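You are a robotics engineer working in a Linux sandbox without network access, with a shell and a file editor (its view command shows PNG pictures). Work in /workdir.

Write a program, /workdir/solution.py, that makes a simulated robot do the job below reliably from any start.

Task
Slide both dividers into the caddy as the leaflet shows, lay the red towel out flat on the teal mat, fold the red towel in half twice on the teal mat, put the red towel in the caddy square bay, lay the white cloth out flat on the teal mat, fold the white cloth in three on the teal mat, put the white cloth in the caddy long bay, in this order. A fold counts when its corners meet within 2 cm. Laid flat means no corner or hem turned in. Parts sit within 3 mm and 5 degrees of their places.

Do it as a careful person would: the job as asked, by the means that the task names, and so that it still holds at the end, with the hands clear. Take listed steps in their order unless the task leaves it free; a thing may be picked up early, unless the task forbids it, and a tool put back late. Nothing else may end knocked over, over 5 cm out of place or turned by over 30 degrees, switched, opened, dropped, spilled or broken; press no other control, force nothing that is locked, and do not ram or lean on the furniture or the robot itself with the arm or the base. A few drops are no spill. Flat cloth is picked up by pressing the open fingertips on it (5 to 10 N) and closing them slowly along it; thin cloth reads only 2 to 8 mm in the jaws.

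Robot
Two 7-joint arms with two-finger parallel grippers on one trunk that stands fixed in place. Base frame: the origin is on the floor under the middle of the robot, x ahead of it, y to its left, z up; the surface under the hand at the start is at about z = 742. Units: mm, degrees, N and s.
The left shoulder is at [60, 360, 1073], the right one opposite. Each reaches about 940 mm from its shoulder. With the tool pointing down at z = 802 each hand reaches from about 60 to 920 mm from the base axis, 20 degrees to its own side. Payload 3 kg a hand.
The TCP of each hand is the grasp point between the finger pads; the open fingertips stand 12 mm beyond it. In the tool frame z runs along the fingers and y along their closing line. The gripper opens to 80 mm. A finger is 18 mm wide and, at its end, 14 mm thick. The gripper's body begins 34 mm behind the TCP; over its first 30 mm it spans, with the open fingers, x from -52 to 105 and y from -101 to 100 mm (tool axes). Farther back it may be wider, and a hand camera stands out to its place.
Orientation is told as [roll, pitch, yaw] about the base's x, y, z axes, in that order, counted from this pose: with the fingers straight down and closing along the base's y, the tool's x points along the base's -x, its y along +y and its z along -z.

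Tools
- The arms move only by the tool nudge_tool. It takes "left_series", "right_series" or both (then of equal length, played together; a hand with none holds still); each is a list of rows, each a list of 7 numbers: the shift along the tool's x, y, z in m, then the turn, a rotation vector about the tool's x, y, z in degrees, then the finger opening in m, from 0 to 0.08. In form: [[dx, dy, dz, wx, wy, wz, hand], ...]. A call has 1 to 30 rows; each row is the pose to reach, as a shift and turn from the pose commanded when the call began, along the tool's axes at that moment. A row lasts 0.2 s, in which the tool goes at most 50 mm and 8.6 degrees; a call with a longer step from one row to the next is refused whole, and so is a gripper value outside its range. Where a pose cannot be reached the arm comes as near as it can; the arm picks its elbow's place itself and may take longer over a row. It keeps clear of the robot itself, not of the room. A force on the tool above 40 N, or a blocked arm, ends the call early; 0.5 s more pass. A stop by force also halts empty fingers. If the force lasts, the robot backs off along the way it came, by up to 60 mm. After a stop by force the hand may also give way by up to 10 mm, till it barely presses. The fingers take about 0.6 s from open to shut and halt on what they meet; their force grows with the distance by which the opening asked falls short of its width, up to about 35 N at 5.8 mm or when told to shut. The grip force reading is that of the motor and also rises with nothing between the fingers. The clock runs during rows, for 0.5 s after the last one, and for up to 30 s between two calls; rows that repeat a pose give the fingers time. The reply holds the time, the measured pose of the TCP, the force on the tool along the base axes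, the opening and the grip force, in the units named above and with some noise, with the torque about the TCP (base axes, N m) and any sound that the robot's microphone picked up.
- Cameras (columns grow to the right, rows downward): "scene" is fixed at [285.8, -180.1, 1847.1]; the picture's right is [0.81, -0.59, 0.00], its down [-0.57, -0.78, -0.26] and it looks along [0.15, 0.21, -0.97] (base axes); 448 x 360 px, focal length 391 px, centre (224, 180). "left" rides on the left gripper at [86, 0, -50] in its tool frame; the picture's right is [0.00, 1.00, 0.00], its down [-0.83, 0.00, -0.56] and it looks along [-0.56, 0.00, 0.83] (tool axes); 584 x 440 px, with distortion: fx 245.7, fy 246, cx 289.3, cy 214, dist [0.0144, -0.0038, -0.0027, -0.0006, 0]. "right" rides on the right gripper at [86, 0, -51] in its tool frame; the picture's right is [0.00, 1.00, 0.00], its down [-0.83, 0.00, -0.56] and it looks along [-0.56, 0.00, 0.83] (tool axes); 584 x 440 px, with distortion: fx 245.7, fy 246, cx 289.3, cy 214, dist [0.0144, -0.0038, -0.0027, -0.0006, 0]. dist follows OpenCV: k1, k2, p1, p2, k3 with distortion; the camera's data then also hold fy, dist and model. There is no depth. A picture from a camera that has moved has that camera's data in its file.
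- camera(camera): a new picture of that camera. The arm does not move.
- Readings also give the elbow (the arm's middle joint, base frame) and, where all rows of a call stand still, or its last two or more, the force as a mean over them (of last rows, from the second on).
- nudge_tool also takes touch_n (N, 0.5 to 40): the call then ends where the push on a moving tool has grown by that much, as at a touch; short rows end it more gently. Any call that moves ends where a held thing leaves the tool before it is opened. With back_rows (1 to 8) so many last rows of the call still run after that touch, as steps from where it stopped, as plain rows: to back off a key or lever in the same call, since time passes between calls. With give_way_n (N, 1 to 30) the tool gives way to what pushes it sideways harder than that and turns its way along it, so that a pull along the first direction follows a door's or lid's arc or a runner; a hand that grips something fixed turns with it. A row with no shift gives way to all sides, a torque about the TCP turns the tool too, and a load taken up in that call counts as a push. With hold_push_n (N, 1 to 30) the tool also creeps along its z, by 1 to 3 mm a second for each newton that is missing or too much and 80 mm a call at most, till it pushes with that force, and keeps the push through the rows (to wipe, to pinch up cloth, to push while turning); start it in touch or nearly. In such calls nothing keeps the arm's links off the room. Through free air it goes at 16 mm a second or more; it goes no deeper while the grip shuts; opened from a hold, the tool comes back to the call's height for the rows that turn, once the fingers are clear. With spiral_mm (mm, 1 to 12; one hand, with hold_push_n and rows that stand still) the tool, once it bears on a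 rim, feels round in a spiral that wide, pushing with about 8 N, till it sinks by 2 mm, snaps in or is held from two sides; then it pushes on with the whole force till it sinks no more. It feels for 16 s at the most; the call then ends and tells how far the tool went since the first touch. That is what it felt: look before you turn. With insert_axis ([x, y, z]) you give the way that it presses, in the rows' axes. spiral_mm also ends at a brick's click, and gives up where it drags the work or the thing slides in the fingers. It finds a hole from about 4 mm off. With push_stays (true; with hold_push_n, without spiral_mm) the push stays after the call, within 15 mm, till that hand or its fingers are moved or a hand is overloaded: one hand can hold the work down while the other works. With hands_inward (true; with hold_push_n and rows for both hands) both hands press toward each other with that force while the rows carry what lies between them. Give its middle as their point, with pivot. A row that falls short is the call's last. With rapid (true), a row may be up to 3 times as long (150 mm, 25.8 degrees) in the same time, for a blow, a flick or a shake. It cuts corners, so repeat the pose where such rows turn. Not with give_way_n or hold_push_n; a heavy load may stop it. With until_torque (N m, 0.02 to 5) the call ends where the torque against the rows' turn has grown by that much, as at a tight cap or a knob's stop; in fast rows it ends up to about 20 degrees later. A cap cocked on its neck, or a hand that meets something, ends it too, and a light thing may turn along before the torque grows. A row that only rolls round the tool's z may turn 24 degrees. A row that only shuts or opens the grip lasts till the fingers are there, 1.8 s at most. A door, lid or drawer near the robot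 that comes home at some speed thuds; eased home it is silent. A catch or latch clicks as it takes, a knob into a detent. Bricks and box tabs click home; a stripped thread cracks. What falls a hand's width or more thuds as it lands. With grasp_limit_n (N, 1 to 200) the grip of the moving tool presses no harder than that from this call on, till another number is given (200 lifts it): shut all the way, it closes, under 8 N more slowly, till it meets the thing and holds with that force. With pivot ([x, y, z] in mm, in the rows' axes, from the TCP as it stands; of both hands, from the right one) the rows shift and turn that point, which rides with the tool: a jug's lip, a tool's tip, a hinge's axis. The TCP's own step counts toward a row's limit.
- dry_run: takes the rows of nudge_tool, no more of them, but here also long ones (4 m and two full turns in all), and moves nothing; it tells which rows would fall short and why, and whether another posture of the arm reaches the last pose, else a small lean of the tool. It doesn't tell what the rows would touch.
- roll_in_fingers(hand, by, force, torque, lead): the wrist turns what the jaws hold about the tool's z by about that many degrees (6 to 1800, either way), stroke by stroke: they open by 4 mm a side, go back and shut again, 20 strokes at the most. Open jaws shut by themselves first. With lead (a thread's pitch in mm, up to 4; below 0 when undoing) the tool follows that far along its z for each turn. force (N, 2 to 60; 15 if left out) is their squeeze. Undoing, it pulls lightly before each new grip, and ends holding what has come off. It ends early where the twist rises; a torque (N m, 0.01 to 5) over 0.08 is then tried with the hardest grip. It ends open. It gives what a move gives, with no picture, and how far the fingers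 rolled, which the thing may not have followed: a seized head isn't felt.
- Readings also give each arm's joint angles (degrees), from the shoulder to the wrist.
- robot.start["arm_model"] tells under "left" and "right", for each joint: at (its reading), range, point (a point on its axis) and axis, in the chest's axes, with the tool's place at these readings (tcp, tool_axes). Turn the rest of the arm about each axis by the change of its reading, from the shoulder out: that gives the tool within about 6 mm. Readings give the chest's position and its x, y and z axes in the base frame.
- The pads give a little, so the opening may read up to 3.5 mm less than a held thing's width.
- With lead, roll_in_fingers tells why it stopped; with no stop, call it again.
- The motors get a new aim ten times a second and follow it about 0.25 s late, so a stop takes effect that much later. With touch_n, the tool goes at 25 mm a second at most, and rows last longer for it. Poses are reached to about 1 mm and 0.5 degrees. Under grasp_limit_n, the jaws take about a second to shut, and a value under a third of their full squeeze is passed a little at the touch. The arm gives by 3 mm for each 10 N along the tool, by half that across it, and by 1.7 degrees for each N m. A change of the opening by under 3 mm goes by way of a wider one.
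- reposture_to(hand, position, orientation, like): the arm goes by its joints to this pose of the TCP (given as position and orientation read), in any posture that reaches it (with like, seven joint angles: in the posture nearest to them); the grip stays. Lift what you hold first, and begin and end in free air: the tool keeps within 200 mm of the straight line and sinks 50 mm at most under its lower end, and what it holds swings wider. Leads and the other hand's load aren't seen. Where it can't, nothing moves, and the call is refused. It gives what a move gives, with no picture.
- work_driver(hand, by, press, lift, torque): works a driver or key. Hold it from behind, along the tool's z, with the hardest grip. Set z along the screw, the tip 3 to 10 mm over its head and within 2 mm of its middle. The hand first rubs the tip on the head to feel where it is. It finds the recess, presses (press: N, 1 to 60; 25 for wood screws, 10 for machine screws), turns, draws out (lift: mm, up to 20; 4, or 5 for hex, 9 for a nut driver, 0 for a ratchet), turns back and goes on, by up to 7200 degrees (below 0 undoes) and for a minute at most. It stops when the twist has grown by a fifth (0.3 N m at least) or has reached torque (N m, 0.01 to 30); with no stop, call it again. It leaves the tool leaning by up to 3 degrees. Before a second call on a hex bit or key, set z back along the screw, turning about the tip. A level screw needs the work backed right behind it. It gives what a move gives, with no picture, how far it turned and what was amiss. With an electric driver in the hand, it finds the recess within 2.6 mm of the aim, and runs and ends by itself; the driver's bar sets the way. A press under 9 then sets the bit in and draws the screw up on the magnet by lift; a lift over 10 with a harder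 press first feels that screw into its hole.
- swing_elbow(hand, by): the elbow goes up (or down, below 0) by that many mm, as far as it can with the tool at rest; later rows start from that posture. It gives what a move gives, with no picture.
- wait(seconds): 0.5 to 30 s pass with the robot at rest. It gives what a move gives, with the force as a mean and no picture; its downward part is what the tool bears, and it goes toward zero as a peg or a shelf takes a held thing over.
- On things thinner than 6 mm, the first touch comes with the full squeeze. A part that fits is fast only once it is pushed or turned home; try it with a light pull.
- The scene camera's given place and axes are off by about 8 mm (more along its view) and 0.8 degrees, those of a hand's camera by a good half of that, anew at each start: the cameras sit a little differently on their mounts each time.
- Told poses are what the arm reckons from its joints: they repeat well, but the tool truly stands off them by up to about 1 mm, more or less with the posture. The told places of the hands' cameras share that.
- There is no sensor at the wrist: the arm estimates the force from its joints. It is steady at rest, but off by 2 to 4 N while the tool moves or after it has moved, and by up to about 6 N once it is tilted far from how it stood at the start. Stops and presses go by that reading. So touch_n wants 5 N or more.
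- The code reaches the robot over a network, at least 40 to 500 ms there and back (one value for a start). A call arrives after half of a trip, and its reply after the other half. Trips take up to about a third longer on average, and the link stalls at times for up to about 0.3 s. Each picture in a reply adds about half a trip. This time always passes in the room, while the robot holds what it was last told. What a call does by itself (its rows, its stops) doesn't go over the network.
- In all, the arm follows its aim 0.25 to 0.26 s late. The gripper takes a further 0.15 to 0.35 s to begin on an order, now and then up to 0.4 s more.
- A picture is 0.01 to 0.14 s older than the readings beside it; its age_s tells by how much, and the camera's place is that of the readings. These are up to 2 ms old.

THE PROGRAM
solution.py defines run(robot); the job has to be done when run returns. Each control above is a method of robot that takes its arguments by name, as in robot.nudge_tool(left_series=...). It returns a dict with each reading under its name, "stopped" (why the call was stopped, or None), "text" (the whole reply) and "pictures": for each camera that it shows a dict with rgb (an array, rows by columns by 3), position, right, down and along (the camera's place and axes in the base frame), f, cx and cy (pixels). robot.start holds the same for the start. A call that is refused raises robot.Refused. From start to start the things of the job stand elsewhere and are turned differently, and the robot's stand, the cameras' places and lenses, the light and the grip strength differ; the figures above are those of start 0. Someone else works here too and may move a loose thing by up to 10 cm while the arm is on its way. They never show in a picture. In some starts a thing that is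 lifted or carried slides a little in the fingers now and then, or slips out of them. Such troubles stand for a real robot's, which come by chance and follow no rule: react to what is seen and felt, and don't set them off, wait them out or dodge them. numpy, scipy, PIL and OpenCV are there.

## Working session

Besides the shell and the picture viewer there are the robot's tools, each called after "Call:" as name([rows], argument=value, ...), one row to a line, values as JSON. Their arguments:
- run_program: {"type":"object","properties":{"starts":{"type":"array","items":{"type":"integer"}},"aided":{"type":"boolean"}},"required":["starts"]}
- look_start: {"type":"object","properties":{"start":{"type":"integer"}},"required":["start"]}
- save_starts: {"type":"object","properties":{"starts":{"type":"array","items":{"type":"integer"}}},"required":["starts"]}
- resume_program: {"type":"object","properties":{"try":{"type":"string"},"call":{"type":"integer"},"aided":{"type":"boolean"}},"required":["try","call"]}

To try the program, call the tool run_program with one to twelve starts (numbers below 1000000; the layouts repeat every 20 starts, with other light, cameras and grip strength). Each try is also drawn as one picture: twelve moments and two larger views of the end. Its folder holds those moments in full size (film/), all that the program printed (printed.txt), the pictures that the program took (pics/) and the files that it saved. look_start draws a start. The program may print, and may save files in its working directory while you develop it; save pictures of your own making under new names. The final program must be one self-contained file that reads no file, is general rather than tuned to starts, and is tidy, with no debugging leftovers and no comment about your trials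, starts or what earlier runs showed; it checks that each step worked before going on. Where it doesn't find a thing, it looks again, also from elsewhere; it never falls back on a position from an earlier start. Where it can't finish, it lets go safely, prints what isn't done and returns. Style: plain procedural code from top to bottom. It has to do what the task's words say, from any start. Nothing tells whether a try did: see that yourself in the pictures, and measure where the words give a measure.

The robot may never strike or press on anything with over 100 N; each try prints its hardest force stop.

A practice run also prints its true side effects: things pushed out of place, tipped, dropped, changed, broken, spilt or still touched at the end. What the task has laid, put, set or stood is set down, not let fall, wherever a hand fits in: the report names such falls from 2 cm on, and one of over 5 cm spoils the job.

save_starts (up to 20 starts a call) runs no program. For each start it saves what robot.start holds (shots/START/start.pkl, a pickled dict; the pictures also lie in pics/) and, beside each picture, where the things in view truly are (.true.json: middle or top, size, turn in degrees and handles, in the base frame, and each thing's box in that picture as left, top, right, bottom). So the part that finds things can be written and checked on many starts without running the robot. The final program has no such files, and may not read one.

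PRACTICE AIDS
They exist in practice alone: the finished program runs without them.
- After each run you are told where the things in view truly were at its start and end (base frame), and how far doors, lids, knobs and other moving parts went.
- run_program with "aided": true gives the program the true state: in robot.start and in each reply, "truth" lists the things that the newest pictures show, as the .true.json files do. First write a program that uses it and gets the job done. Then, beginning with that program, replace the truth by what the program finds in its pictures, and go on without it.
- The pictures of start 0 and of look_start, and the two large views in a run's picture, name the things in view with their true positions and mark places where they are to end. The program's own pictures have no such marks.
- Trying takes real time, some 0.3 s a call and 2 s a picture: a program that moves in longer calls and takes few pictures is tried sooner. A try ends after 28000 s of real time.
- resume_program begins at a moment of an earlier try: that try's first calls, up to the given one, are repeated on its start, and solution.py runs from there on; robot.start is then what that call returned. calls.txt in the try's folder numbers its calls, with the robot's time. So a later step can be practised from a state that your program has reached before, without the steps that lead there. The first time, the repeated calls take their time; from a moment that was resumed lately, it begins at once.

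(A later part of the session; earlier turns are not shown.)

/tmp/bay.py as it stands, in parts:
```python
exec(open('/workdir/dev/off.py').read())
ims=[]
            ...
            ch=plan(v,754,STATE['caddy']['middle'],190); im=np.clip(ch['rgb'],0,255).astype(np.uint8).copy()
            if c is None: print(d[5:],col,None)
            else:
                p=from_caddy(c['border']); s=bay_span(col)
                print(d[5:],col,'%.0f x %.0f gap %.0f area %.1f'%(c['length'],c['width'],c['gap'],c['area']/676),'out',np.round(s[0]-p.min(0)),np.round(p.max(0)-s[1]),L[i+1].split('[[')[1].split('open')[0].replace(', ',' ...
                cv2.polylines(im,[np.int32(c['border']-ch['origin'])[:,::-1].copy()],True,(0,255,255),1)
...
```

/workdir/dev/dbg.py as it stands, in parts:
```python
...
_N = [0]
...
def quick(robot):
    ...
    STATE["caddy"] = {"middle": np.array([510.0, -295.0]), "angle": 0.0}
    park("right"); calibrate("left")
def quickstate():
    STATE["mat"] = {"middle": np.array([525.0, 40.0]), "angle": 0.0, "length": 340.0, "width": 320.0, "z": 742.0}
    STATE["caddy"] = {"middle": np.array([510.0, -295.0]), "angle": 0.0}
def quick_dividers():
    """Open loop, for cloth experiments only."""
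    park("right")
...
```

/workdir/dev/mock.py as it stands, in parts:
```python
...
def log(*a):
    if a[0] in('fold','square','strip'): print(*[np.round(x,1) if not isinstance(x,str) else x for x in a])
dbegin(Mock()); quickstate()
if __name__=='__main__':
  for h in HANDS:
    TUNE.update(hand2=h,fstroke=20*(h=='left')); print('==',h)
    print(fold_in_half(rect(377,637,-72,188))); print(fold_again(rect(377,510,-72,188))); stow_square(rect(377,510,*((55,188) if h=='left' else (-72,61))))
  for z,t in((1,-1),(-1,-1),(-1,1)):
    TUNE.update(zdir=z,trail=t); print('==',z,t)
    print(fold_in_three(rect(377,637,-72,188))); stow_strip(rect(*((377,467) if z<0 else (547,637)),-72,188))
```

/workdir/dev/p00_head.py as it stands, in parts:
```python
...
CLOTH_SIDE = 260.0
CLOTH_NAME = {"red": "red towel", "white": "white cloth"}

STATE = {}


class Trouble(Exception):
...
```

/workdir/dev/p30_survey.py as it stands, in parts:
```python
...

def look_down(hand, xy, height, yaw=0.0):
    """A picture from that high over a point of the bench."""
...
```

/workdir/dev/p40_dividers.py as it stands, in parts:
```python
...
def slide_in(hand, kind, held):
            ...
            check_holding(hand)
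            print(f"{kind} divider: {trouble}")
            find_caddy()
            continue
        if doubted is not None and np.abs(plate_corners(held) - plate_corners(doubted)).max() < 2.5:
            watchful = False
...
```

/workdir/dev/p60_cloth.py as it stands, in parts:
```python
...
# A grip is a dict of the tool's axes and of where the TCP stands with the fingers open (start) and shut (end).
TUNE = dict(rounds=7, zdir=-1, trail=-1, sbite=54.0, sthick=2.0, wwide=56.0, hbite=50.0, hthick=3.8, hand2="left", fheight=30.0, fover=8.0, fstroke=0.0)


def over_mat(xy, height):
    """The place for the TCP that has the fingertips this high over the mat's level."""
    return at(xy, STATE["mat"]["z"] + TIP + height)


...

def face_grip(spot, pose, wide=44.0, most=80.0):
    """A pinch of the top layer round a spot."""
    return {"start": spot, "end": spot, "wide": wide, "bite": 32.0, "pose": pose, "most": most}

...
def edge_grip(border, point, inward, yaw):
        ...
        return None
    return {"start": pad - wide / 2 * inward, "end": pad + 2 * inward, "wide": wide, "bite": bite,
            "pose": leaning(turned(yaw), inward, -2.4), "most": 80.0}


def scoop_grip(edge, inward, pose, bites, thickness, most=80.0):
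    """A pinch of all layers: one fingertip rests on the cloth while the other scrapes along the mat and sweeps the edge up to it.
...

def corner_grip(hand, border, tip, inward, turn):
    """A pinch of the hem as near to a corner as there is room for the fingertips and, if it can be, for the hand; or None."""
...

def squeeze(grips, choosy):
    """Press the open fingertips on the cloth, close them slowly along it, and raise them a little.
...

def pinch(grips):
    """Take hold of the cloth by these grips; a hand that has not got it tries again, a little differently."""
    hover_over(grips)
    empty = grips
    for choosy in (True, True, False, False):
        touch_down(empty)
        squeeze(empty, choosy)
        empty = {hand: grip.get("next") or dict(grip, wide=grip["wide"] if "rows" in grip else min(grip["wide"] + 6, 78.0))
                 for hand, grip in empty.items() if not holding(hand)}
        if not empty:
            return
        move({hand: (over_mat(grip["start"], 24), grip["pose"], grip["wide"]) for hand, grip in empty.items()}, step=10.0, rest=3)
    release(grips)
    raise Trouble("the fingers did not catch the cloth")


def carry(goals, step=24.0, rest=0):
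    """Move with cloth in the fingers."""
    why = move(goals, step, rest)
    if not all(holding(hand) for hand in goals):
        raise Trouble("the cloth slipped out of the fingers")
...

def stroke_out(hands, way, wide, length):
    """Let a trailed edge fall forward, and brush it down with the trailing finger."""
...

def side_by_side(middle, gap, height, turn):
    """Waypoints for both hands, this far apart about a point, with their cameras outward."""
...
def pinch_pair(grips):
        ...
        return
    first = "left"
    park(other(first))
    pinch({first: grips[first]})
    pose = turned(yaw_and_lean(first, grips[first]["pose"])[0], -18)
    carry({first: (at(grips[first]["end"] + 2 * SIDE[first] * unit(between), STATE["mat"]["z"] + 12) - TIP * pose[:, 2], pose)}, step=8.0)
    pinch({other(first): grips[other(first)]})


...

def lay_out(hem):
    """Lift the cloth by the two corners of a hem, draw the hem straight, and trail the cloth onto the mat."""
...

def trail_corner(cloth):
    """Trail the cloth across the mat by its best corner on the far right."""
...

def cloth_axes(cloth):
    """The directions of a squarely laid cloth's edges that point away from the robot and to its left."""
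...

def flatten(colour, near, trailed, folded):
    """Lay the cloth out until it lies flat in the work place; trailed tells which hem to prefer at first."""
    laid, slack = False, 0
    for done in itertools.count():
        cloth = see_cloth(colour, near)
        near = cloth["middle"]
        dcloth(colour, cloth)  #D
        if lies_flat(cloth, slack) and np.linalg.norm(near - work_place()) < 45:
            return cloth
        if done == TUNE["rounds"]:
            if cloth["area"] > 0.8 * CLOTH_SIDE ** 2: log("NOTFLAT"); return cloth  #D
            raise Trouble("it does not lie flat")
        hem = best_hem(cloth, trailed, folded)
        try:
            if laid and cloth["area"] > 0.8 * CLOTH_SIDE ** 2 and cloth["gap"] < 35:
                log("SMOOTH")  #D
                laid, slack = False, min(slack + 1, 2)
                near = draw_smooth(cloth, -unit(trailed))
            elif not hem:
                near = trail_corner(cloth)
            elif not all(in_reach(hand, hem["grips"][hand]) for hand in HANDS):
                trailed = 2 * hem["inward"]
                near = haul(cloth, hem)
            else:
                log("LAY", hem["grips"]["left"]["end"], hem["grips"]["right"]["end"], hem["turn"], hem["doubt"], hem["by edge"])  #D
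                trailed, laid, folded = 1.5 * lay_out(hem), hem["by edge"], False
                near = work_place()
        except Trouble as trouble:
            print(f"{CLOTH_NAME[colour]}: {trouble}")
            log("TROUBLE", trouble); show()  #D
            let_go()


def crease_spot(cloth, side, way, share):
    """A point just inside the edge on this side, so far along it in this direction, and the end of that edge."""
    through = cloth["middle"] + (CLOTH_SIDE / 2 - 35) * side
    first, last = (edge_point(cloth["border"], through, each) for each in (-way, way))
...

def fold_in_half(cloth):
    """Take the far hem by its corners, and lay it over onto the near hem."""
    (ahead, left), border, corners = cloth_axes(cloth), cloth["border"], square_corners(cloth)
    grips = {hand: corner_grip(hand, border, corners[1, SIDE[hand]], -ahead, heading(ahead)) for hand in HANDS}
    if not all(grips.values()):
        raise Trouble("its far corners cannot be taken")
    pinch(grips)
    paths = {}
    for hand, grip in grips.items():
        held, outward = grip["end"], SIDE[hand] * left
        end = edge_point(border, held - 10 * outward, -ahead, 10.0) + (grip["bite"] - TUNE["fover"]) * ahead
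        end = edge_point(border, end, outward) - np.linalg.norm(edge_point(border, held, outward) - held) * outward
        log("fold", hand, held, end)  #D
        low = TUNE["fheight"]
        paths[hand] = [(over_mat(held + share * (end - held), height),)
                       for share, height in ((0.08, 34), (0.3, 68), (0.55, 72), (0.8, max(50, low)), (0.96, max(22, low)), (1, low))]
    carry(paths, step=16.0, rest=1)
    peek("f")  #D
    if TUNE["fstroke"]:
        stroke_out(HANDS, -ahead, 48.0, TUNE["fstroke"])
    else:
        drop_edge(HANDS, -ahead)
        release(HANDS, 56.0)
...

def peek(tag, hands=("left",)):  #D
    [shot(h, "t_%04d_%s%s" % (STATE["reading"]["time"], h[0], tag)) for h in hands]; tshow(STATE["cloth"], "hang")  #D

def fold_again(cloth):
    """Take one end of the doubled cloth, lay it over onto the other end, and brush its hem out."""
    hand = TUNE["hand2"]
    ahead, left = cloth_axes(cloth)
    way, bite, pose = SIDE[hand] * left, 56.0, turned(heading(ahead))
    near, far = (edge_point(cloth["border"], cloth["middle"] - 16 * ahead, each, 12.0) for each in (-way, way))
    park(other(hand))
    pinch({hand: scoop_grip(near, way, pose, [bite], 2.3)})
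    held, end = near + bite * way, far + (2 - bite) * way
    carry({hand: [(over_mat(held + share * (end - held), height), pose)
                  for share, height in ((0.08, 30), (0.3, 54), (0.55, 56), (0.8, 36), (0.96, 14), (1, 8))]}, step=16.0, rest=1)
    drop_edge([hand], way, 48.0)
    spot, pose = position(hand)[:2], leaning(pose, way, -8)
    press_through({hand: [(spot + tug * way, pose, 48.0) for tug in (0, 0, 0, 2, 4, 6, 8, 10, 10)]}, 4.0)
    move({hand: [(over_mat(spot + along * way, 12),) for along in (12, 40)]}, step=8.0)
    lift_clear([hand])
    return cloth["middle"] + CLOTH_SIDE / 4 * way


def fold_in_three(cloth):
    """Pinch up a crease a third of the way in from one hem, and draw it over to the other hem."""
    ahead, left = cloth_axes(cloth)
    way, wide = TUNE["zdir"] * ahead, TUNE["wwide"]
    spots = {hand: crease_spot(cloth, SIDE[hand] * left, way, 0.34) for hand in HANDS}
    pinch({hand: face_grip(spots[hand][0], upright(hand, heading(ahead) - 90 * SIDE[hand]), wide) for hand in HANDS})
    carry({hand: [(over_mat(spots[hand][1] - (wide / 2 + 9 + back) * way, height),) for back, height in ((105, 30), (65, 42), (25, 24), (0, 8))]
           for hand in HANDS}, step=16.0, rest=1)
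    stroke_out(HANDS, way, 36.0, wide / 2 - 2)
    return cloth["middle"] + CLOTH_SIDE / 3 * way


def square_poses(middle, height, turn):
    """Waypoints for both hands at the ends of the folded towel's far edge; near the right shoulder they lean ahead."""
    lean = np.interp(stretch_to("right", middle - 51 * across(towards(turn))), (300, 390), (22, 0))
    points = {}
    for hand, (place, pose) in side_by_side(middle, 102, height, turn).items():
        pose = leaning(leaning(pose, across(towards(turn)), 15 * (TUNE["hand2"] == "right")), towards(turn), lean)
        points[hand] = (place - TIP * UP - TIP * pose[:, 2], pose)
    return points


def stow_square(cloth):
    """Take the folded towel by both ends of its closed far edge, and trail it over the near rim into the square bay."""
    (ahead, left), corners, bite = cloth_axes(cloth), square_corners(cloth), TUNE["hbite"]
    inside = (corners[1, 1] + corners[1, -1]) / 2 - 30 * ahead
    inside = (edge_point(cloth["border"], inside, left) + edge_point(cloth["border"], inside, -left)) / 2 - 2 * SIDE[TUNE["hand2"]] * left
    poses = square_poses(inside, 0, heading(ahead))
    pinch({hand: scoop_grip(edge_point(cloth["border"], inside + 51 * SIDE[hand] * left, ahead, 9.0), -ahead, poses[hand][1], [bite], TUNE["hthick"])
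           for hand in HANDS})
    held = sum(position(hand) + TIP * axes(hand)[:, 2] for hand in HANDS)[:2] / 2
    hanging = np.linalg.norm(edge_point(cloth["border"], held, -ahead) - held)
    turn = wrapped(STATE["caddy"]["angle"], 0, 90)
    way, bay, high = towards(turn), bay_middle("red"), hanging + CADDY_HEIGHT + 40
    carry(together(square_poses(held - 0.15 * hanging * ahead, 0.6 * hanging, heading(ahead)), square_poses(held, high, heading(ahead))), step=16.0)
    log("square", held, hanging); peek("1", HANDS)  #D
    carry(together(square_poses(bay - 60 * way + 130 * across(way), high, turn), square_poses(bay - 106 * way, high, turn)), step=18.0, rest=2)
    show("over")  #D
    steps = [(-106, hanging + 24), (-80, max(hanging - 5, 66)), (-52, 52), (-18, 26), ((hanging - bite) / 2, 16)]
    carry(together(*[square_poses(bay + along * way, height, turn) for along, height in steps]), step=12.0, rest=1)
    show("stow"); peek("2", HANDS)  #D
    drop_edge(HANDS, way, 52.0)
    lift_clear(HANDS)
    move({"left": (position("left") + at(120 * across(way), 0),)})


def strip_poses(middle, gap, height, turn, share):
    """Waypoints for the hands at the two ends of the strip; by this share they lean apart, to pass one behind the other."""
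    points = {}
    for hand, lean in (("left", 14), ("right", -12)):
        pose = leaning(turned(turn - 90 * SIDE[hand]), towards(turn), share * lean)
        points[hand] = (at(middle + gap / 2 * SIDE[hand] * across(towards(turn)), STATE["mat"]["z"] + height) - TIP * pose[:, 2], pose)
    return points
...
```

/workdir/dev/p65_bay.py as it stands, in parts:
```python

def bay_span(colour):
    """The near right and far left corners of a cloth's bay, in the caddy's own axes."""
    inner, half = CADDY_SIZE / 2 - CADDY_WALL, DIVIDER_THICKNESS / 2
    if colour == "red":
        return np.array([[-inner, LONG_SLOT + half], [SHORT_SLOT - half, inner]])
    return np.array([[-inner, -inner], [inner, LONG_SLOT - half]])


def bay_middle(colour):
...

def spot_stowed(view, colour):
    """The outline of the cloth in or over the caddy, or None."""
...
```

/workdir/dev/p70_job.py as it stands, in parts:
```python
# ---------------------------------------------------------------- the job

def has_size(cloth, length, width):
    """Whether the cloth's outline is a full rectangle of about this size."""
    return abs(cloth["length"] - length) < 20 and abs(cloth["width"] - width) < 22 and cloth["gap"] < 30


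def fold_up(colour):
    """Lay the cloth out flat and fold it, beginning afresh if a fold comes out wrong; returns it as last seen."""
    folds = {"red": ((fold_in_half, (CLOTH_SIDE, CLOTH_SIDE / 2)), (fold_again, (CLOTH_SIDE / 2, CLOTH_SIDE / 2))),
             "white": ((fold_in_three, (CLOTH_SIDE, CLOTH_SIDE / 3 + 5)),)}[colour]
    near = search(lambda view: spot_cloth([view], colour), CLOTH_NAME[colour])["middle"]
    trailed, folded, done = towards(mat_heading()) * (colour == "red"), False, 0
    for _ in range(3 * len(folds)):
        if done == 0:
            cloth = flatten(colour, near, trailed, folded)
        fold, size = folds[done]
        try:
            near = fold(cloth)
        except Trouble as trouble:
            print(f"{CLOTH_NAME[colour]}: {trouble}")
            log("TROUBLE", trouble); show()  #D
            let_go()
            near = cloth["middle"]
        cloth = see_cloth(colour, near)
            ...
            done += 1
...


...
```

```bash
cd /workdir/dev; cp p60_cloth.py old_p60_r.txt; cat > /tmp/edit47.py <<'E'
import sys; sys.path.insert(0,'/workdir/dev')
from ed import Ed
e=Ed('p60_cloth.py')
e.span('TUNE = dict(','\n\n\ndef over_mat','TUNE = dict(sbite=54.0, sthick=2.2, wwide=56.0, wskew=7.0, wback=10.0, hbite=54.0, fheight=8.0, fover=4.0, fskew=4.0, fstroke=32.0, fout=10.0)')
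e.sub('def face_grip(spot, pose, wide=44.0, most=80.0):','def face_grip(spot, pose, wide=44.0):')
e.sub('"bite": 32.0, "pose": pose, "most": most}','"bite": 32.0, "pose": pose}')
e.sub('''    return {"start": pad - wide / 2 * inward, "end": pad + 2 * inward, "wide": wide, "bite": bite,
            "pose": leaning(turned(yaw), inward, -2.4), "most": 80.0}''','''    return {"start": pad - wide / 2 * inward, "end": pad + 2 * inward, "wide": wide, "bite": bite,
            "pose": leaning(turned(yaw), inward, -2.4)}''')
e.span('def scoop_grip(','def corner_grip','''def scoop_grip(edge, inward, pose, bite, thickness):
    """A pinch of all layers: one fingertip rests on the cloth, this far in, while the other scrapes the edge along the mat up to it."""
    rows = []
    for outer in np.linspace(-12, bite, int((12 + bite) / 3.5) + 1):
        lean = min(math.degrees(math.asin(thickness / (bite - outer + 14))), 2.6 * thickness)
        rows.append((edge + (bite + outer) / 2 * inward, leaning(pose, inward, -lean), bite - outer))
    return {"start": rows[0][0], "end": rows[-1][0], "wide": rows[0][2], "bite": bite, "pose": rows[0][1], "rows": rows}


''')
e.span('def squeeze(','def carry(','''def pinch(grips):
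    """Press the open fingertips on the cloth, close them slowly along it and raise them; a hand that has not got it tries again."""
    hover_over(grips)
    empty = grips
    for _ in range(4):
        touch_down(empty)
        press_through({hand: closing_rows(grip) for hand, grip in empty.items()}, 9.0)
        set_grip({hand: 0.0 for hand in empty})
        show("pinched", list(empty))  #D
        move({hand: (position(hand) + 10 * UP,) for hand in empty}, step=4.0, rest=2)
        empty = {hand: grip if "rows" in grip else dict(grip, wide=min(grip["wide"] + 6, 78.0))
                 for hand, grip in empty.items() if not holding(hand)}
        if not empty:
            return
        move({hand: (over_mat(grip["start"], 24), grip["pose"], grip["wide"]) for hand, grip in empty.items()}, step=10.0, rest=3)
    release(grips)
    raise Trouble("the fingers did not catch the cloth")


''')
e.span('def stroke_out(','def side_by_side','''def stroke_out(way, wide, length, outward):
    """Let an edge trailed by both hands fall forward, and brush it down with the trailing fingers, also outward to its corners."""
    drop_edge(HANDS, way, wide)
    left = unit((position("left") - position("right"))[:2])
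    move({hand: (position(hand) + at(length * way + outward * SIDE[hand] * left, 0),) for hand in HANDS}, step=8.0)
    lift_clear(HANDS)


''')
e.sub('''    first = "left"
    park(other(first))
    pinch({first: grips[first]})
    pose = turned(yaw_and_lean(first, grips[first]["pose"])[0], -18)
    carry({first: (at(grips[first]["end"] + 2 * SIDE[first] * unit(between), STATE["mat"]["z"] + 12) - TIP * pose[:, 2], pose)}, step=8.0)
    pinch({other(first): grips[other(first)]})
''','''    park("right")
    pinch({"left": grips["left"]})
    pose = turned(yaw_and_lean("left", grips["left"]["pose"])[0], -18)
    carry({"left": (at(grips["left"]["end"] + 2 * unit(between), STATE["mat"]["z"] + 12) - TIP * pose[:, 2], pose)}, step=8.0)
    pinch({"right": grips["right"]})
''')
e.sub('''def lay_out(hem):''','''def shake_loose(hand, grip):
    """Lift the cloth by one pinch until it hangs free, shake it, and trail it across the mat; returns its new middle."""
    park(other(hand))
    pinch({hand: grip})
    middle, way = on_mat(-10, 45), -SIDE[hand] * across(towards(mat_heading()))
    start, pose = middle - 150 * way, turned(mat_heading() - 60 * SIDE[hand])
    carry({hand: [(over_mat(grip["end"], 240),), (over_mat(0.7 * grip["end"] + 0.3 * start, 385),), (over_mat(start, 385), pose),
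                  (over_mat(start, 335),)]}, step=30.0)
    raise_elbow(hand)
    shake([hand])
    tshow(STATE["cloth"], "hang"); show("loose", [hand])  #D
    carry({hand: [(over_mat(middle + along * way, height),) for along, height in ((-150, 305), (125, 36), (155, 10))]}, rest=1)
    release([hand], 44.0)
    return middle


def lay_out(hem):''')
e.span('def trail_corner(','def cloth_axes','''def corner_pinch(cloth, way):
    """A hand and its pinch of the top layer, at the best corner that lies this way."""
    for corner in sorted(corners_of(cloth), key=lambda corner: 15 * corner["flaw"] - corner["tip"] @ way):
        hand, closing = "left" if corner["tip"][1] > 40 else "right", across(corner["inward"])
        grip = surface_grip(cloth["border"], corner["tip"], closing, upright(hand, easy_yaw(hand, closing)))
        if grip and in_reach(hand, grip):
            log("DRAW", corner["tip"], corner["flaw"], way)  #D
            return hand, grip
    raise Trouble("no corner of the cloth is in reach")


def trail_corner(cloth):
    """Trail the cloth across the mat by its best corner on the far right; returns its new middle."""
    drag(*corner_pinch(cloth, towards(mat_heading() - 50)), on_mat(55, -90), 25)
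    return on_mat(0, 0)


''')
e.span('def flatten(','def crease_spot','''def flatten(colour, near, trailed, folded):
    """Lay the cloth out until it lies flat in the work place; trailed tells which hem to prefer at first."""
    laid, idle = False, 0
    for done in range(FLATTENING_STEPS + 1):
        cloth = see_cloth(colour, near)
        near, share = cloth["middle"], cloth["area"] / CLOTH_SIDE ** 2
        dcloth(colour, cloth)  #D
        if lies_flat(cloth, max(done - 4, 0) / 3) and np.linalg.norm(near - work_place()) < 45:
            return cloth
        if done == FLATTENING_STEPS:
            break
        hem, idle = best_hem(cloth, trailed, folded), idle + 1
        try:
            if laid and share > 0.8 and cloth["gap"] < 35:
                log("SMOOTH")  #D
                laid, idle = False, 0
                near = draw_smooth(cloth, -unit(trailed))
            elif hem and all(in_reach(hand, hem["grips"][hand]) for hand in HANDS):
                log("LAY", hem["grips"]["left"]["end"], hem["grips"]["right"]["end"], hem["turn"], hem["doubt"], hem["by edge"])  #D
                trailed, laid, folded, idle = 1.5 * lay_out(hem), hem["by edge"], False, 0
                near = work_place()
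            elif idle > 2 or (share < 0.27 and not hem):
                log("LOOSE")  #D
                trailed, folded, idle = np.zeros(2), False, 0
                near = shake_loose(*corner_pinch(cloth, towards(mat_heading() + 135)))
            elif hem:
                trailed = 2 * hem["inward"]
                near = haul(cloth, hem)
            else:
                near = trail_corner(cloth)
        except Trouble as trouble:
            recover(CLOTH_NAME[colour], trouble)
    raise Trouble(f"the {CLOTH_NAME[colour]} does not lie flat")


''')
e.span('def fold_in_half(','def peek','''def fold_in_half(cloth):
    """Take the far hem by its corners, and lay it over onto the near hem."""
    (ahead, left), border, corners = cloth_axes(cloth), cloth["border"], square_corners(cloth)
    grips = {hand: corner_grip(hand, border, corners[1, SIDE[hand]], -ahead, heading(ahead)) for hand in HANDS}
    if not all(grips.values()):
        raise Trouble("its far corners cannot be taken")
    pinch(grips)
    paths = {}
    for hand, grip in grips.items():
        held, outward = grip["end"], SIDE[hand] * left
        end = edge_point(border, held - 10 * outward, -ahead, 10.0) + (grip["bite"] - TUNE["fover"] - TUNE["fskew"] * SIDE[hand]) * ahead
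        end = edge_point(border, end, outward) - np.linalg.norm(edge_point(border, held, outward) - held) * outward
        log("fold", hand, held, end)  #D
        paths[hand] = [(over_mat(held + share * (end - held), height),)
                       for share, height in ((0.08, 34), (0.3, 68), (0.55, 72), (0.8, 50), (0.96, 22), (1, TUNE["fheight"]))]
    carry(paths, step=16.0, rest=1)
    tshow(STATE["cloth"], "hang")  #D
    stroke_out(-ahead, 48.0, TUNE["fstroke"], TUNE["fout"])
    return cloth["middle"] - CLOTH_SIDE / 4 * ahead


''')
e.span('def fold_again(',None,'''def fold_again(cloth):
    """Take the right end of the doubled cloth, lay it over onto the left end, and brush its hem out."""
    ahead, left = cloth_axes(cloth)
    bite, pose = 56.0, turned(heading(ahead))
    first, last = (edge_point(cloth["border"], cloth["middle"] - 16 * ahead, way, 12.0) for way in (-left, left))
    park("right")
    pinch({"left": scoop_grip(first, left, pose, bite, 2.3)})
    held, end = first + bite * left, last + (2 - bite) * left
    carry({"left": [(over_mat(held + share * (end - held), height), pose)
                    for share, height in ((0.08, 30), (0.3, 54), (0.55, 56), (0.8, 36), (0.96, 14), (1, 8))]}, step=16.0, rest=1)
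    drop_edge(["left"], left, 48.0)
    spot, pose = position("left")[:2], leaning(pose, left, -8)
    press_through({"left": [(spot + tug * left, pose, 48.0) for tug in (0, 0, 0, 2, 4, 6, 8, 10, 10)]}, 4.0)
    move({"left": [(over_mat(spot + along * left, 12),) for along in (12, 40)]}, step=8.0)
    lift_clear(["left"])
    return cloth["middle"] + CLOTH_SIDE / 4 * left


def fold_in_three(cloth):
    """Pinch up a crease a third of the way in from the near hem, and draw it over to the far hem."""
    (ahead, left), wide = cloth_axes(cloth), TUNE["wwide"]
    spots = {hand: crease_spot(cloth, SIDE[hand] * left, ahead, 0.34) for hand in HANDS}
    pinch({hand: face_grip(spots[hand][0], upright(hand, heading(ahead) - 90 * SIDE[hand]), wide) for hand in HANDS})
    ends = {hand: spots[hand][1] - (wide / 2 + TUNE["wback"] - TUNE["wskew"] * SIDE[hand]) * ahead for hand in HANDS}
    carry({hand: [(over_mat(ends[hand] - back * ahead, height),) for back, height in ((105, 30), (65, 42), (25, 24), (0, 8))]
           for hand in HANDS}, step=16.0, rest=1)
    tshow(STATE["cloth"], "hang")  #D
    stroke_out(ahead, 36.0, wide / 2 - 2, 0.0)
    return cloth["middle"] + CLOTH_SIDE / 3 * ahead
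''')
e.save()

e=Ed('p65_bay.py')
e.sub('\n\ndef bay_span(','\n\n# ---------------------------------------------------------------- stowing cloth\n\ndef bay_span(')
e.span('def spot_stowed(',None,'''def square_poses(middle, height, turn):
    """Waypoints for both hands at the ends of the folded towel's far edge; near the right shoulder they lean ahead."""
    lean = np.interp(stretch_to("right", middle - 51 * across(towards(turn))), (300, 390), (22, 0))
    points = {}
    for hand, (place, pose) in side_by_side(middle, 102, height, turn).items():
        pose = leaning(pose, towards(turn), lean)
        points[hand] = (place - TIP * UP - TIP * pose[:, 2], pose)
    return points


def stow_square(cloth):
    """Take the folded towel by both ends of its closed far edge, and trail it over the near rim into the square bay."""
    (ahead, left), corners, border, bite = cloth_axes(cloth), square_corners(cloth), cloth["border"], TUNE["hbite"]
    inside = (corners[1, 1] + corners[1, -1]) / 2 - 30 * ahead
    inside = (edge_point(border, inside, left) + edge_point(border, inside, -left)) / 2 - 2 * left
    poses = square_poses(inside, 0, heading(ahead))
    pinch({hand: scoop_grip(edge_point(border, inside + 51 * SIDE[hand] * left, ahead, 9.0), -ahead, poses[hand][1], bite, 3.8)
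           for hand in HANDS})
    held = sum(position(hand) + TIP * axes(hand)[:, 2] for hand in HANDS)[:2] / 2
    hanging = np.linalg.norm(edge_point(border, held, -ahead) - held)
    turn = wrapped(STATE["caddy"]["angle"], 0, 90)
    way, bay, high = towards(turn), bay_middle("red"), hanging + CADDY_HEIGHT + 40
    carry(together(square_poses(held - 0.15 * hanging * ahead, 0.6 * hanging, heading(ahead)),
                   square_poses(held, high, heading(ahead))), step=16.0)
    log("square", held, hanging); tshow(STATE["cloth"], "hang")  #D
    carry(together(square_poses(bay - 60 * way + 130 * across(way), high, turn),
                   square_poses(bay - 106 * way, high, turn)), step=18.0, rest=2)
    steps = [(-106, hanging + 24), (-80, max(hanging - 5, 66)), (-52, 52), (-18, 26), ((hanging - bite) / 2 + 10, 16)]
    carry(together(*[square_poses(bay + along * way, height, turn) for along, height in steps]), step=12.0, rest=1)
    show("stow"); tshow(STATE["cloth"], "hang")  #D
    drop_edge(HANDS, way, 52.0)
    lift_clear(HANDS)
    move({"left": (position("left") + at(120 * across(way), 0),)})


def strip_poses(middle, gap, height, turn, share):
    """Waypoints for the hands at the two ends of the strip; by this share they lean apart, to pass one behind the other."""
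    points = {}
    for hand, lean in (("left", 14), ("right", -12)):
        pose = leaning(turned(turn - 90 * SIDE[hand]), towards(turn), share * lean)
        tips = at(middle + gap / 2 * SIDE[hand] * across(towards(turn)), STATE["mat"]["z"] + height)
        points[hand] = (tips - TIP * pose[:, 2], pose)
    return points


def stow_strip(cloth):
    """Take the folded cloth by both ends of its near edge and trail it into the long bay, the right elbow out of the left arm's way."""
    (ahead, left), corners, border, bite = cloth_axes(cloth), square_corners(cloth), cloth["border"], TUNE["sbite"]
    edges = {hand: edge_point(border, corners[-1, SIDE[hand]] - 25 * SIDE[hand] * left, -ahead, 9.0) for hand in HANDS}
    pinch({hand: scoop_grip(edges[hand], ahead, turned(heading(ahead) - 90 * SIDE[hand]), bite, TUNE["sthick"]) for hand in HANDS})
    tips = {hand: (position(hand) + TIP * axes(hand)[:, 2])[:2] for hand in HANDS}
    held, gap = (tips["left"] + tips["right"]) / 2, np.linalg.norm(tips["left"] - tips["right"])
    hanging = np.linalg.norm(edge_point(border, held, ahead) - held)
    turn = wrapped(STATE["caddy"]["angle"], 0, 180) + 90
    way, bay, high = -towards(turn), bay_middle("white"), hanging + CADDY_HEIGHT + 55
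    carry(together(strip_poses(held, gap, 50, heading(ahead), 0.0),
                   strip_poses(on_mat(-10, from_mat(held)[1]), gap, high, heading(ahead), 0.0)), step=16.0)
    log("strip", gap, hanging); tshow(STATE["cloth"], "hang")  #D
    halfway = strip_poses(STATE["caddy"]["middle"] - 65 * way - 20 * across(way), gap, high, turn - 55, 0.4)
    nearly = strip_poses(bay - 50 * way, gap, high, turn - 30, 0.6)
    carry(halfway, step=18.0)
    STATE["reading"] = STATE["robot"].swing_elbow(hand="right", by=-60)
    carry(together(nearly, strip_poses(bay - 62 * way, gap, high, turn - 10, 0.8),
                   strip_poses(bay - 62 * way, gap, hanging + 56, turn, 0.8)), step=18.0, rest=2)
    end = (hanging - bite) / 2 + TUNE["send"]
    steps = ((-42, 62, 0.8), (-36, 44, 0.75), (end - 8, 22, 0.7), (end, 18, 0.7))
    carry(together(*[strip_poses(bay + along * way, gap, height, turn, share) for along, height, share in steps]), step=10.0, rest=1)
    show("stow"); tshow(STATE["cloth"], "hang")  #D
    drop_edge(HANDS, way, 50.0)
    move({hand: (position(hand) + 80 * UP,) for hand in HANDS}, step=16.0)
    move({"left": [nearly["left"], halfway["left"]]})


def follow_caddy():
    """See where the caddy stands by now."""
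    park("right")
    caddy = fit_caddy(look("right"), STATE["caddy"])
    log("follow", caddy and caddy["middle"], caddy and caddy["angle"]); tshow("caddy")  #D
    if caddy is None:
        find_caddy()
    else:
        STATE["caddy"] = caddy


def spot_stowed(view, colour):
    """The outline of the cloth that lies in or over its bay, or None."""
    chart = plan(view, STATE["mat"]["z"] + 12, STATE["caddy"]["middle"], 260)
    places, (low, high) = from_caddy(chart["origin"] + np.moveaxis(np.indices(chart["seen"].shape), 0, -1)), bay_span(colour)
    bay = np.all((places > low) & (places < high), axis=-1)
    shade = cv2.GaussianBlur(chart["rgb"][..., 0 if colour == "red" else 1], (0, 0), 1.0)
    dark, pale = np.percentile(shade[bay], (10, 92))
    mask = colour_mask(chart["rgb"], "red" if colour == "red" else "grey") & chart["seen"] & (shade > 0.6 * dark + 0.4 * pale)
    if colour == "white":
        mask &= (pale > 2 * dark) & (np.abs(places).max(axis=-1) < CADDY_SIZE / 2 + 20)
    for part in blobs(ndimage.binary_closing(ndimage.binary_opening(mask, iterations=3), iterations=4), 3000):
        if np.sum(part & bay) > 1500:
            border = resampled(outline(chart, part))
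            return dict(box_of(border), border=border)
    return None


def see_stowed(colour):
    park("left")
    follow_caddy()
    stowed = spot_stowed(look_down("right", bay_middle(colour), 340), colour)
    log("CLOTH", _N[0], "END", bay_middle(colour), stowed and [round(float(stowed[k])) for k in ("length", "width", "gap")], stowed and stowed["area"] / 676); tshow(CLOTH_NAME[colour]); tshow("caddy")  #D
    return stowed


def within_bay(cloth, colour):
    places, (low, high) = from_caddy(cloth["border"]), bay_span(colour)
    return bool(np.all((places > low - 14) & (places < high + 14)))


def take_out(cloth, colour):
    """Lift a badly stowed cloth out of its bay by one corner, and trail it onto the mat; returns its new middle."""
    hand, turn, (low, high) = "left" if colour == "red" else "right", wrapped(STATE["caddy"]["angle"], 0, 180), bay_span(colour)
    feet = np.array([a * 36 * towards(turn) + b * 10 * across(towards(turn)) for a in (-1, 1) for b in (-1, 1)])
    spots = [in_caddy(STATE["caddy"], along, left)
             for along in np.arange(low[0] + 50, high[0] - 50, 5) for left in np.arange(low[1] + 22, high[1] - 22, 5)]
    for spot in sorted(spots, key=lambda spot: SIDE[hand] * spot @ towards(turn - 45)):
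        grip = face_grip(spot, turned(turn - 90 * SIDE[hand]), 48.0)
        if on_cloth(cloth["border"], spot + feet) and in_reach(hand, grip):
            log("TAKEOUT", spot)  #D
            return shake_loose(hand, grip)
    raise Trouble("the fingers have no room to take it out")
''')
e.save()
s=open('/workdir/dev/p60_cloth.py').read().replace('fout=10.0)','fout=10.0, send=5.0)'); open('/workdir/dev/p60_cloth.py','w').write(s)

e=Ed('p30_survey.py')
e.sub('''def look_down(''','''def recover(what, trouble):
    """Tell what went wrong, and free the hands for another try."""
    print(f"{what}: {trouble}")
    log("TROUBLE", trouble); show(); tshow(what); tshow("caddy")  #D
    let_go()


def look_down(''')
e.save()
e=Ed('p40_dividers.py')
e.sub('''            print(f"{kind} divider: {trouble}")
            log("TROUBLE", trouble); show(); tshow(kind + " divider"); tshow("caddy")  #D
            let_go()
''','''            recover(f"{kind} divider", trouble)
''')
e.save()
e=Ed('p00_head.py')
e.sub('''CLOTH_NAME = {"red": "red towel", "white": "white cloth"}
''','''CLOTH_NAME = {"red": "red towel", "white": "white cloth"}
FOLDED_SIZES = {"red": ((264.0, 135.0), (136.0, 132.0)), "white": ((264.0, 98.0),)}   # as outlined after each fold
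STOWED_SIZE = {"red": (138.0, 132.0), "white": (256.0, 84.0)}
FLATTENING_STEPS = 10
''')
e.save()
open('/workdir/dev/p70_job.py','w').write('''

# ---------------------------------------------------------------- the job

def has_size(cloth, size, slack):
    """Whether the cloth's outline is a full rectangle of about this length and width."""
    return (abs(cloth["length"] - size[0]) < 14 + 4 * slack and abs(cloth["width"] - size[1]) < 12 + 4 * slack
            and cloth["gap"] < 24 + 4 * slack and cloth["area"] > (0.865 - 0.025 * slack) * size[0] * size[1])


def fold_up(colour, cloth, slack):
    """Fold the flat cloth, looking at it after each fold; returns it as last seen, and whether the folds came out right."""
    folds = (fold_in_half, fold_again) if colour == "red" else (fold_in_three,)
    unfolded = (CLOTH_SIDE, CLOTH_SIDE)
    for fold, size in zip(folds, FOLDED_SIZES[colour]):
        for _ in range(2):
            near = cloth["middle"]
            try:
                near = fold(cloth)
            except Trouble as trouble:
                recover(CLOTH_NAME[colour], trouble)
            cloth = see_cloth(colour, near)
            dcloth(colour, cloth, "F2" if fold is fold_again else "F1")  #D
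            if not has_size(cloth, unfolded, slack):
                break
        if not has_size(cloth, size, slack):
            return cloth, False
        unfolded = size
    return cloth, True


def stow(colour, cloth):
    """Put the folded cloth into its bay; returns what is then seen of it there, or None."""
    follow_caddy()
    try:
        (stow_square if colour == "red" else stow_strip)(cloth)
    except Trouble as trouble:
        recover(CLOTH_NAME[colour], trouble)
    return see_stowed(colour)


def find_cloth(colour):
    return search(lambda view: spot_cloth([view], colour), CLOTH_NAME[colour])["middle"]


def put_away(colour):
    """Lay the cloth out flat, fold it and put it into its bay, beginning afresh when a step comes out wrong."""
    name, ahead = CLOTH_NAME[colour], towards(mat_heading())
    STATE["cloth"] = name; log("VAR", colour)  #D
    near, trailed, folded = find_cloth(colour), ahead * (colour == "red"), False
    for slack in (0.0, 0.5, 1.0, 2.0):
        cloth, folded_well = fold_up(colour, flatten(colour, near, trailed, folded), slack)
        if not folded_well:
            print(f"{name}: a fold came out wrong")
            log("BADFOLD")  #D
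            near, trailed, folded = cloth["middle"], 4 * ahead, True
            continue
        stowed = stow(colour, cloth)
        if stowed and within_bay(stowed, colour) and has_size(stowed, STOWED_SIZE[colour], 2 + 2 * slack):
            return
        print(f"{name}: it does not lie neatly in its bay")
        log("BADSTOW")  #D
        if stowed and slack < 2:
            try:
                take_out(stowed, colour)
            except Trouble as trouble:
                recover(name, trouble)
        if slack < 2:
            near, trailed, folded = find_cloth(colour), np.zeros(2), not stowed
    raise Trouble(f"the {name} could not be folded and stowed neatly")


def run(robot):
    STATE.clear()
    STATE.update(robot=robot, reading=robot.start, mat={"z": SURFACE},
                 grip={hand: robot.start[hand + "_grip_width"] for hand in HANDS},
                 balance={hand: np.ones(3, np.float32) for hand in HANDS}, mount={hand: np.zeros(6) for hand in HANDS})
    steps = [("slide in the long divider", fit_divider, "long"), ("slide in the short divider", fit_divider, "short"),
             ("flatten, fold and stow the red towel", put_away, "red"), ("flatten, fold and stow the white cloth", put_away, "white")]
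    try:
        survey()
        while steps:
            steps[0][1](steps[0][2])
            del steps[0]
    except (Trouble, robot.Refused) as trouble:
        print(f"Stopped: {trouble}")
        log("FAILED", trouble)  #D
    let_go()
    print("Not done: " + "; ".join(step[0] for step in steps) if steps else "The job is done.")
''')
E
python3 /tmp/edit47.py && sed -i 's/, "most": 80.0}/}/' dbg.py && sed -i 's/^print(d\[5:\],col,None)//' /tmp/bay.py && cd /workdir && sed -i "s/,'out',np.round/,within_bay(c,col),[has_size(c,STOWED_SIZE[col],s) for s in (2,3,4)],'out',np.round/" /tmp/bay.py && python3 /tmp/bay.py | cut -c1-120
```

```text
044_start0 red 146 x 141 gap 25 area 26.2 True [True, True, True] out [-11. -16.] [-25.  -1.] 364,-261,756],[393,-287,75
044_start0 white 271 x 151 gap 62 area 38.3 False [False, False, False] out [-21. -24.] [-16.  62.] 464,-264,775],[634,-
044_start1 white 272 x 250 gap 102 area 65.8 False [False, False, False] out [ -2. -56.] [-25. 188.] 384,-212,746],[454,
044_start2 red 192 x 187 gap 71 area 32.9 False [False, False, False] out [44. -7.] [-51.  35.] 437,-123,741],[312,-294,
044_start2 white 261 x 106 gap 23 area 34.5 True [False, True, True] out [-20. -12.] [-16.  -2.] 414,-354,757],[630,-395
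044_start3 white 289 x 267 gap 95 area 78.9 False [False, False, False] out [-15. -11.] [-12. 178.] 470,-274,780],[643,-
044_start4 white 256 x 103 gap 38 area 29.8 True [np.False_, np.False_, True] out [-21. -22.] [-26.  11.] 392,-354,745],
044_start5 red 140 x 134 gap 11 area 24.4 True [True, True, True] out [ -8. -17.] [-49. -12.] 379,-301,752],[378,-270,76
044_start8 red 242 x 139 gap 59 area 31.4 False [False, False, False] out [ 45. -16.] [-41.  58.] 369,-91,764],[311,-233
044_start9 red 149 x 133 gap 22 area 24.9 True [True, True, True] out [-15. -12.] [-41.  -9.] 374,-295,745],[381,-285,76
044_start10 white 264 x 100 gap 25 area 31.0 False [True, True, True] out [-14. -27.] [-20.  14.] 372,-384,745],[627,-38
044_start16 red 145 x 135 gap 23 area 25.2 True [True, True, True] out [ -5. -14.] [-50. -11.] 370,-316,747],[381,-290,7
044_start16 white 267 x 107 gap 28 area 33.9 False [False, True, True] out [-20. -21.] [-14.  17.] 426,-319,779],[607,-3
045_start2 red 198 x 121 gap 47 area 25.0 False [False, False, False] out [ 34. -17.] [-35. -19.] 498,-170,756],[514,-16
045_start3 red 156 x 124 gap 36 area 20.4 True [np.False_, False, False] out [-49. -20.] [ 14. -26.] 522,-189,786],[526,
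045_start5 red 200 x 118 gap 44 area 25.8 False [False, False, False] out [ 31. -12.] [-28. -14.] 485,-162,751],[507,-16
046_start0 red 137 x 126 gap 25 area 22.5 True [True, True, True] out [-11. -18.] [-55. -11.] 386,-175,747],[397,-174,76
046_start3 red 135 x 112 gap 8 area 20.5 True [False, False, False] out [-51. -20.] [-26. -12.] 414,-290,754],[418,-273,
046_start4 red 152 x 132 gap 21 area 24.8 True [True, True, True] out [-8. -5.] [-47. -13.] 377,-197,747],[386,-176,753]
046_start5 red 135 x 126 gap 16 area 21.9 True [False, True, True] out [-14. -24.] [-51. -10.] 374,-173,745],[394,-174,7
046_start6 white 257 x 86 gap 12 area 29.9 True [True, True, True] out [-17. -35.] [-20.  -1.] 377,-406,745],[629,-408,7
046_start8 white 263 x 125 gap 31 area 40.3 False [False, False, False] out [-12. -18.] [-21.  26.] 393,-303,762],[638,-
046_start9 white 251 x 171 gap 94 area 43.5 False [False, False, False] out [-27. -14.] [-24.  77.] 381,-404,745],[623,-
046_start10 white 261 x 108 gap 31 area 32.9 True [False, True, True] out [-20. -10.] [-19.  -1.] 389,-385,745],[632,-39
046_start13 white 272 x 258 gap 84 area 59.1 False [False, False, False] out [-12. -26.] [ -5. 161.] 374,-380,777],[592,
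046_start16 white 272 x 94 gap 16 area 32.6 True [True, True, True] out [ -1. -29.] [-24.   9.] 372,-395,745],[618,-416,
```

View /workdir/v/a.png

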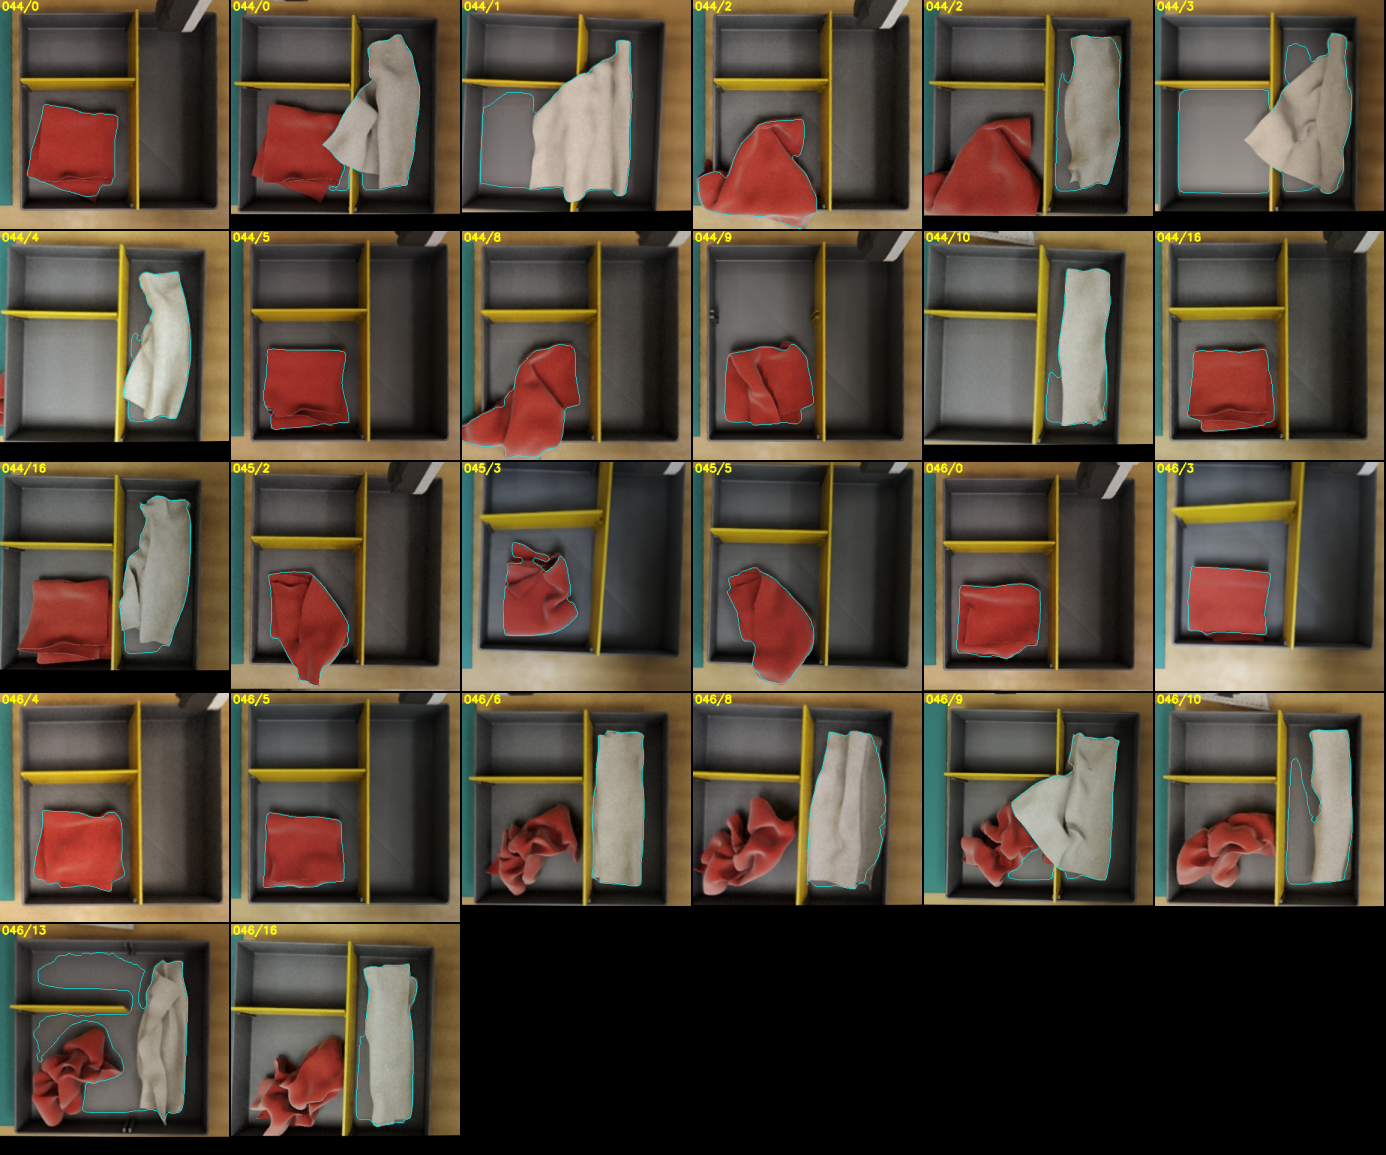

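```bash
cd /workdir/dev; python3 - <<'E'
from ed import Ed
e=Ed('p65_bay.py')
e.span('''    mask = colour_mask(chart["rgb"], "red" if colour == "red" else "grey") & chart["seen"] & (shade''','    for part in blobs(ndimage.binary_closing','''    if colour == "red":
        mask = colour_mask(chart["rgb"], "red") & (shade > 0.42 * pale)
    else:
        mask = colour_mask(chart["rgb"], "grey") & (shade > max(0.67 * pale, 1.8 * dark)) & (np.abs(places).max(axis=-1) < CADDY_SIZE / 2 + 20)
''')
e.sub('ndimage.binary_opening(mask, iterations=3), iterations=4), 3000)','ndimage.binary_opening(mask & chart["seen"], iterations=3), iterations=4), 3000)')
e.save()
E
cd /workdir; python3 /tmp/bay.py | cut -c1-100 | grep -E "white|046"
cat > dev/e38.py <<'E'
def run(robot):
    import traceback
    dbegin(robot); v=variant(robot)
    k=[0,1,2,3,4,5,6,8,9,10,13,16].index(v)
    quickstate(); CAP[0]=640; CAP[1]=1560
    if k<6:
        col='red'
        var=[dict(),dict(fout=0.,hbite=50.),dict(fheight=6.,fstroke=30.,hbite=58.),dict(fover=2.,fskew=3.,fout=14.),dict(fstroke=40.,fover=2.),dict(fheight=6.,fout=0.,fstroke=26.,fover=6.)][k]
    else:
        col='white'
        var=[dict(),dict(sbite=58.),dict(wwide=52.,wskew=4.),dict(wwide=60.,sbite=56.,sthick=2.4),dict(wskew=0.,sbite=52.,sthick=2.0),dict(wback=14.,sbite=60.,sthick=2.4,send=10.)][k-6]
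    try:
        try: quick_dividers()
        except Trouble as t: log('DIV',t); set_grip({'left':40.0})
        if col=='white': quick_red_away()
        park('right'); calibrate('left')
        TUNE.update(var); log('VAR',col,var); STATE['cloth']=CLOTH_NAME[col]
        ahead=towards(0)
        cloth,ok=fold_up(col,flatten(col,find_cloth(col),ahead*(col=='red'),False),0.0)
        log('FOLDOK',ok)
        if not ok and (k%2 or not has_size(cloth,FOLDED_SIZES[col][-1],2)):
            log('BADFOLD'); cloth,ok=fold_up(col,flatten(col,cloth['middle'],4*ahead,True),0.5); log('FOLDOK',ok)
        st=stow(col,cloth); log('STOWOK',st and (within_bay(st,col),has_size(st,STOWED_SIZE[col],2)))
        take_out(st,col)
        cloth,ok=fold_up(col,flatten(col,find_cloth(col),np.zeros(2),False),0.5); log('FOLDOK',ok)
    except Exception as t:
        print('FAILED',t); log('FAILED',traceback.format_exc()[-500:] if not isinstance(t,(Trouble,TimeoutError)) else t); show()
E
cd dev; python3 - <<'E'
s=open('mock.py').read()
s=s[:s.index("if __name__")]+'''if __name__=='__main__':
    STATE['cloth']='red towel'
    print(fold_in_half(rect(377,637,-72,188))); print(fold_again(rect(377,510,-72,188))); stow_square(rect(377,510,55,188))
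    print(fold_in_three(rect(377,637,-72,188))); stow_strip(rect(547,637,-72,188))
    print(take_out(rect(375,510,-295,-160),'red')); print(take_out(rect(380,636,-408,-324),'white'))
'''
s=s.replace("'fold','square','strip'","'fold','square','strip','TAKEOUT'")
open('mock.py','w').write(s)
E
./mk.sh e38.py; python3 undefined.py; python3 mock.py
```

```text
044_start0 white 244 x 153 gap 79 area 34.2 False [False, False, False] out [-24. -25.] [-17.  62.] 
044_start1 white 271 x 215 gap 127 area 48.3 False [False, False, False] out [ -2. -57.] [-26. 154.]
044_start2 white 253 x 90 gap 22 area 26.9 True [True, True, True] out [-25. -14.] [-17. -17.] 414,-
044_start3 white 283 x 264 gap 111 area 68.9 False [False, False, False] out [-18. -14.] [-14. 176.]
044_start4 white 248 x 101 gap 39 area 26.7 True [np.False_, np.False_, True] out [-25. -24.] [-27. 
044_start10 white 263 x 80 gap 15 area 26.4 True [True, True, True] out [-14. -29.] [-22.  -8.] 372,
044_start16 white 258 x 103 gap 34 area 29.6 False [np.False_, True, True] out [-27. -24.] [-15.  17
046_start0 red 139 x 127 gap 25 area 23.0 True [True, True, True] out [-11. -17.] [-54. -11.] 386,-1
046_start3 red 136 x 118 gap 11 area 21.5 True [False, True, True] out [-44. -19.] [-26. -12.] 414,-
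046_start4 red 154 x 135 gap 23 area 25.6 True [True, True, True] out [-8. -3.] [-45. -13.] 377,-197
046_start5 red 135 x 128 gap 17 area 22.3 True [True, True, True] out [-13. -24.] [-50. -10.] 374,-1
046_start6 white 255 x 85 gap 13 area 28.8 True [True, True, True] out [-18. -36.] [-22.  -1.] 377,-
046_start8 white 261 x 96 gap 21 area 31.4 False [True, True, True] out [-13. -42.] [-22.  26.] 393,
046_start9 white 240 x 169 gap 95 area 38.3 False [False, False, False] out [-28. -15.] [-25.  70.] 
046_start10 white 253 x 67 gap 19 area 20.7 True [False, False, False] out [-23. -11.] [-20. -42.] 3
046_start13 white 261 x 81 gap 29 area 24.4 True [False, False, True] out [-15. -27.] [-21. -12.] 37
046_start16 white 267 x 80 gap 18 area 26.3 True [True, True, True] out [ -2. -37.] [-26.  -5.] 372,
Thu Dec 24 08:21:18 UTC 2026
TUNE missing set() unused set()
fold left [601.  171.9] [403.  171.9]
fold right [601.  -55.7] [411.  -55.7]
[441.99993896  57.99997711]
[443.49993896 122.99997711]
square [454.  120.8] 77.0
[593.66660563  57.99997711]
strip 209.7 34.8
TAKEOUT [ 412. -175.]
[515.  85.]
TAKEOUT [ 597. -396.]
[515.  85.]
```

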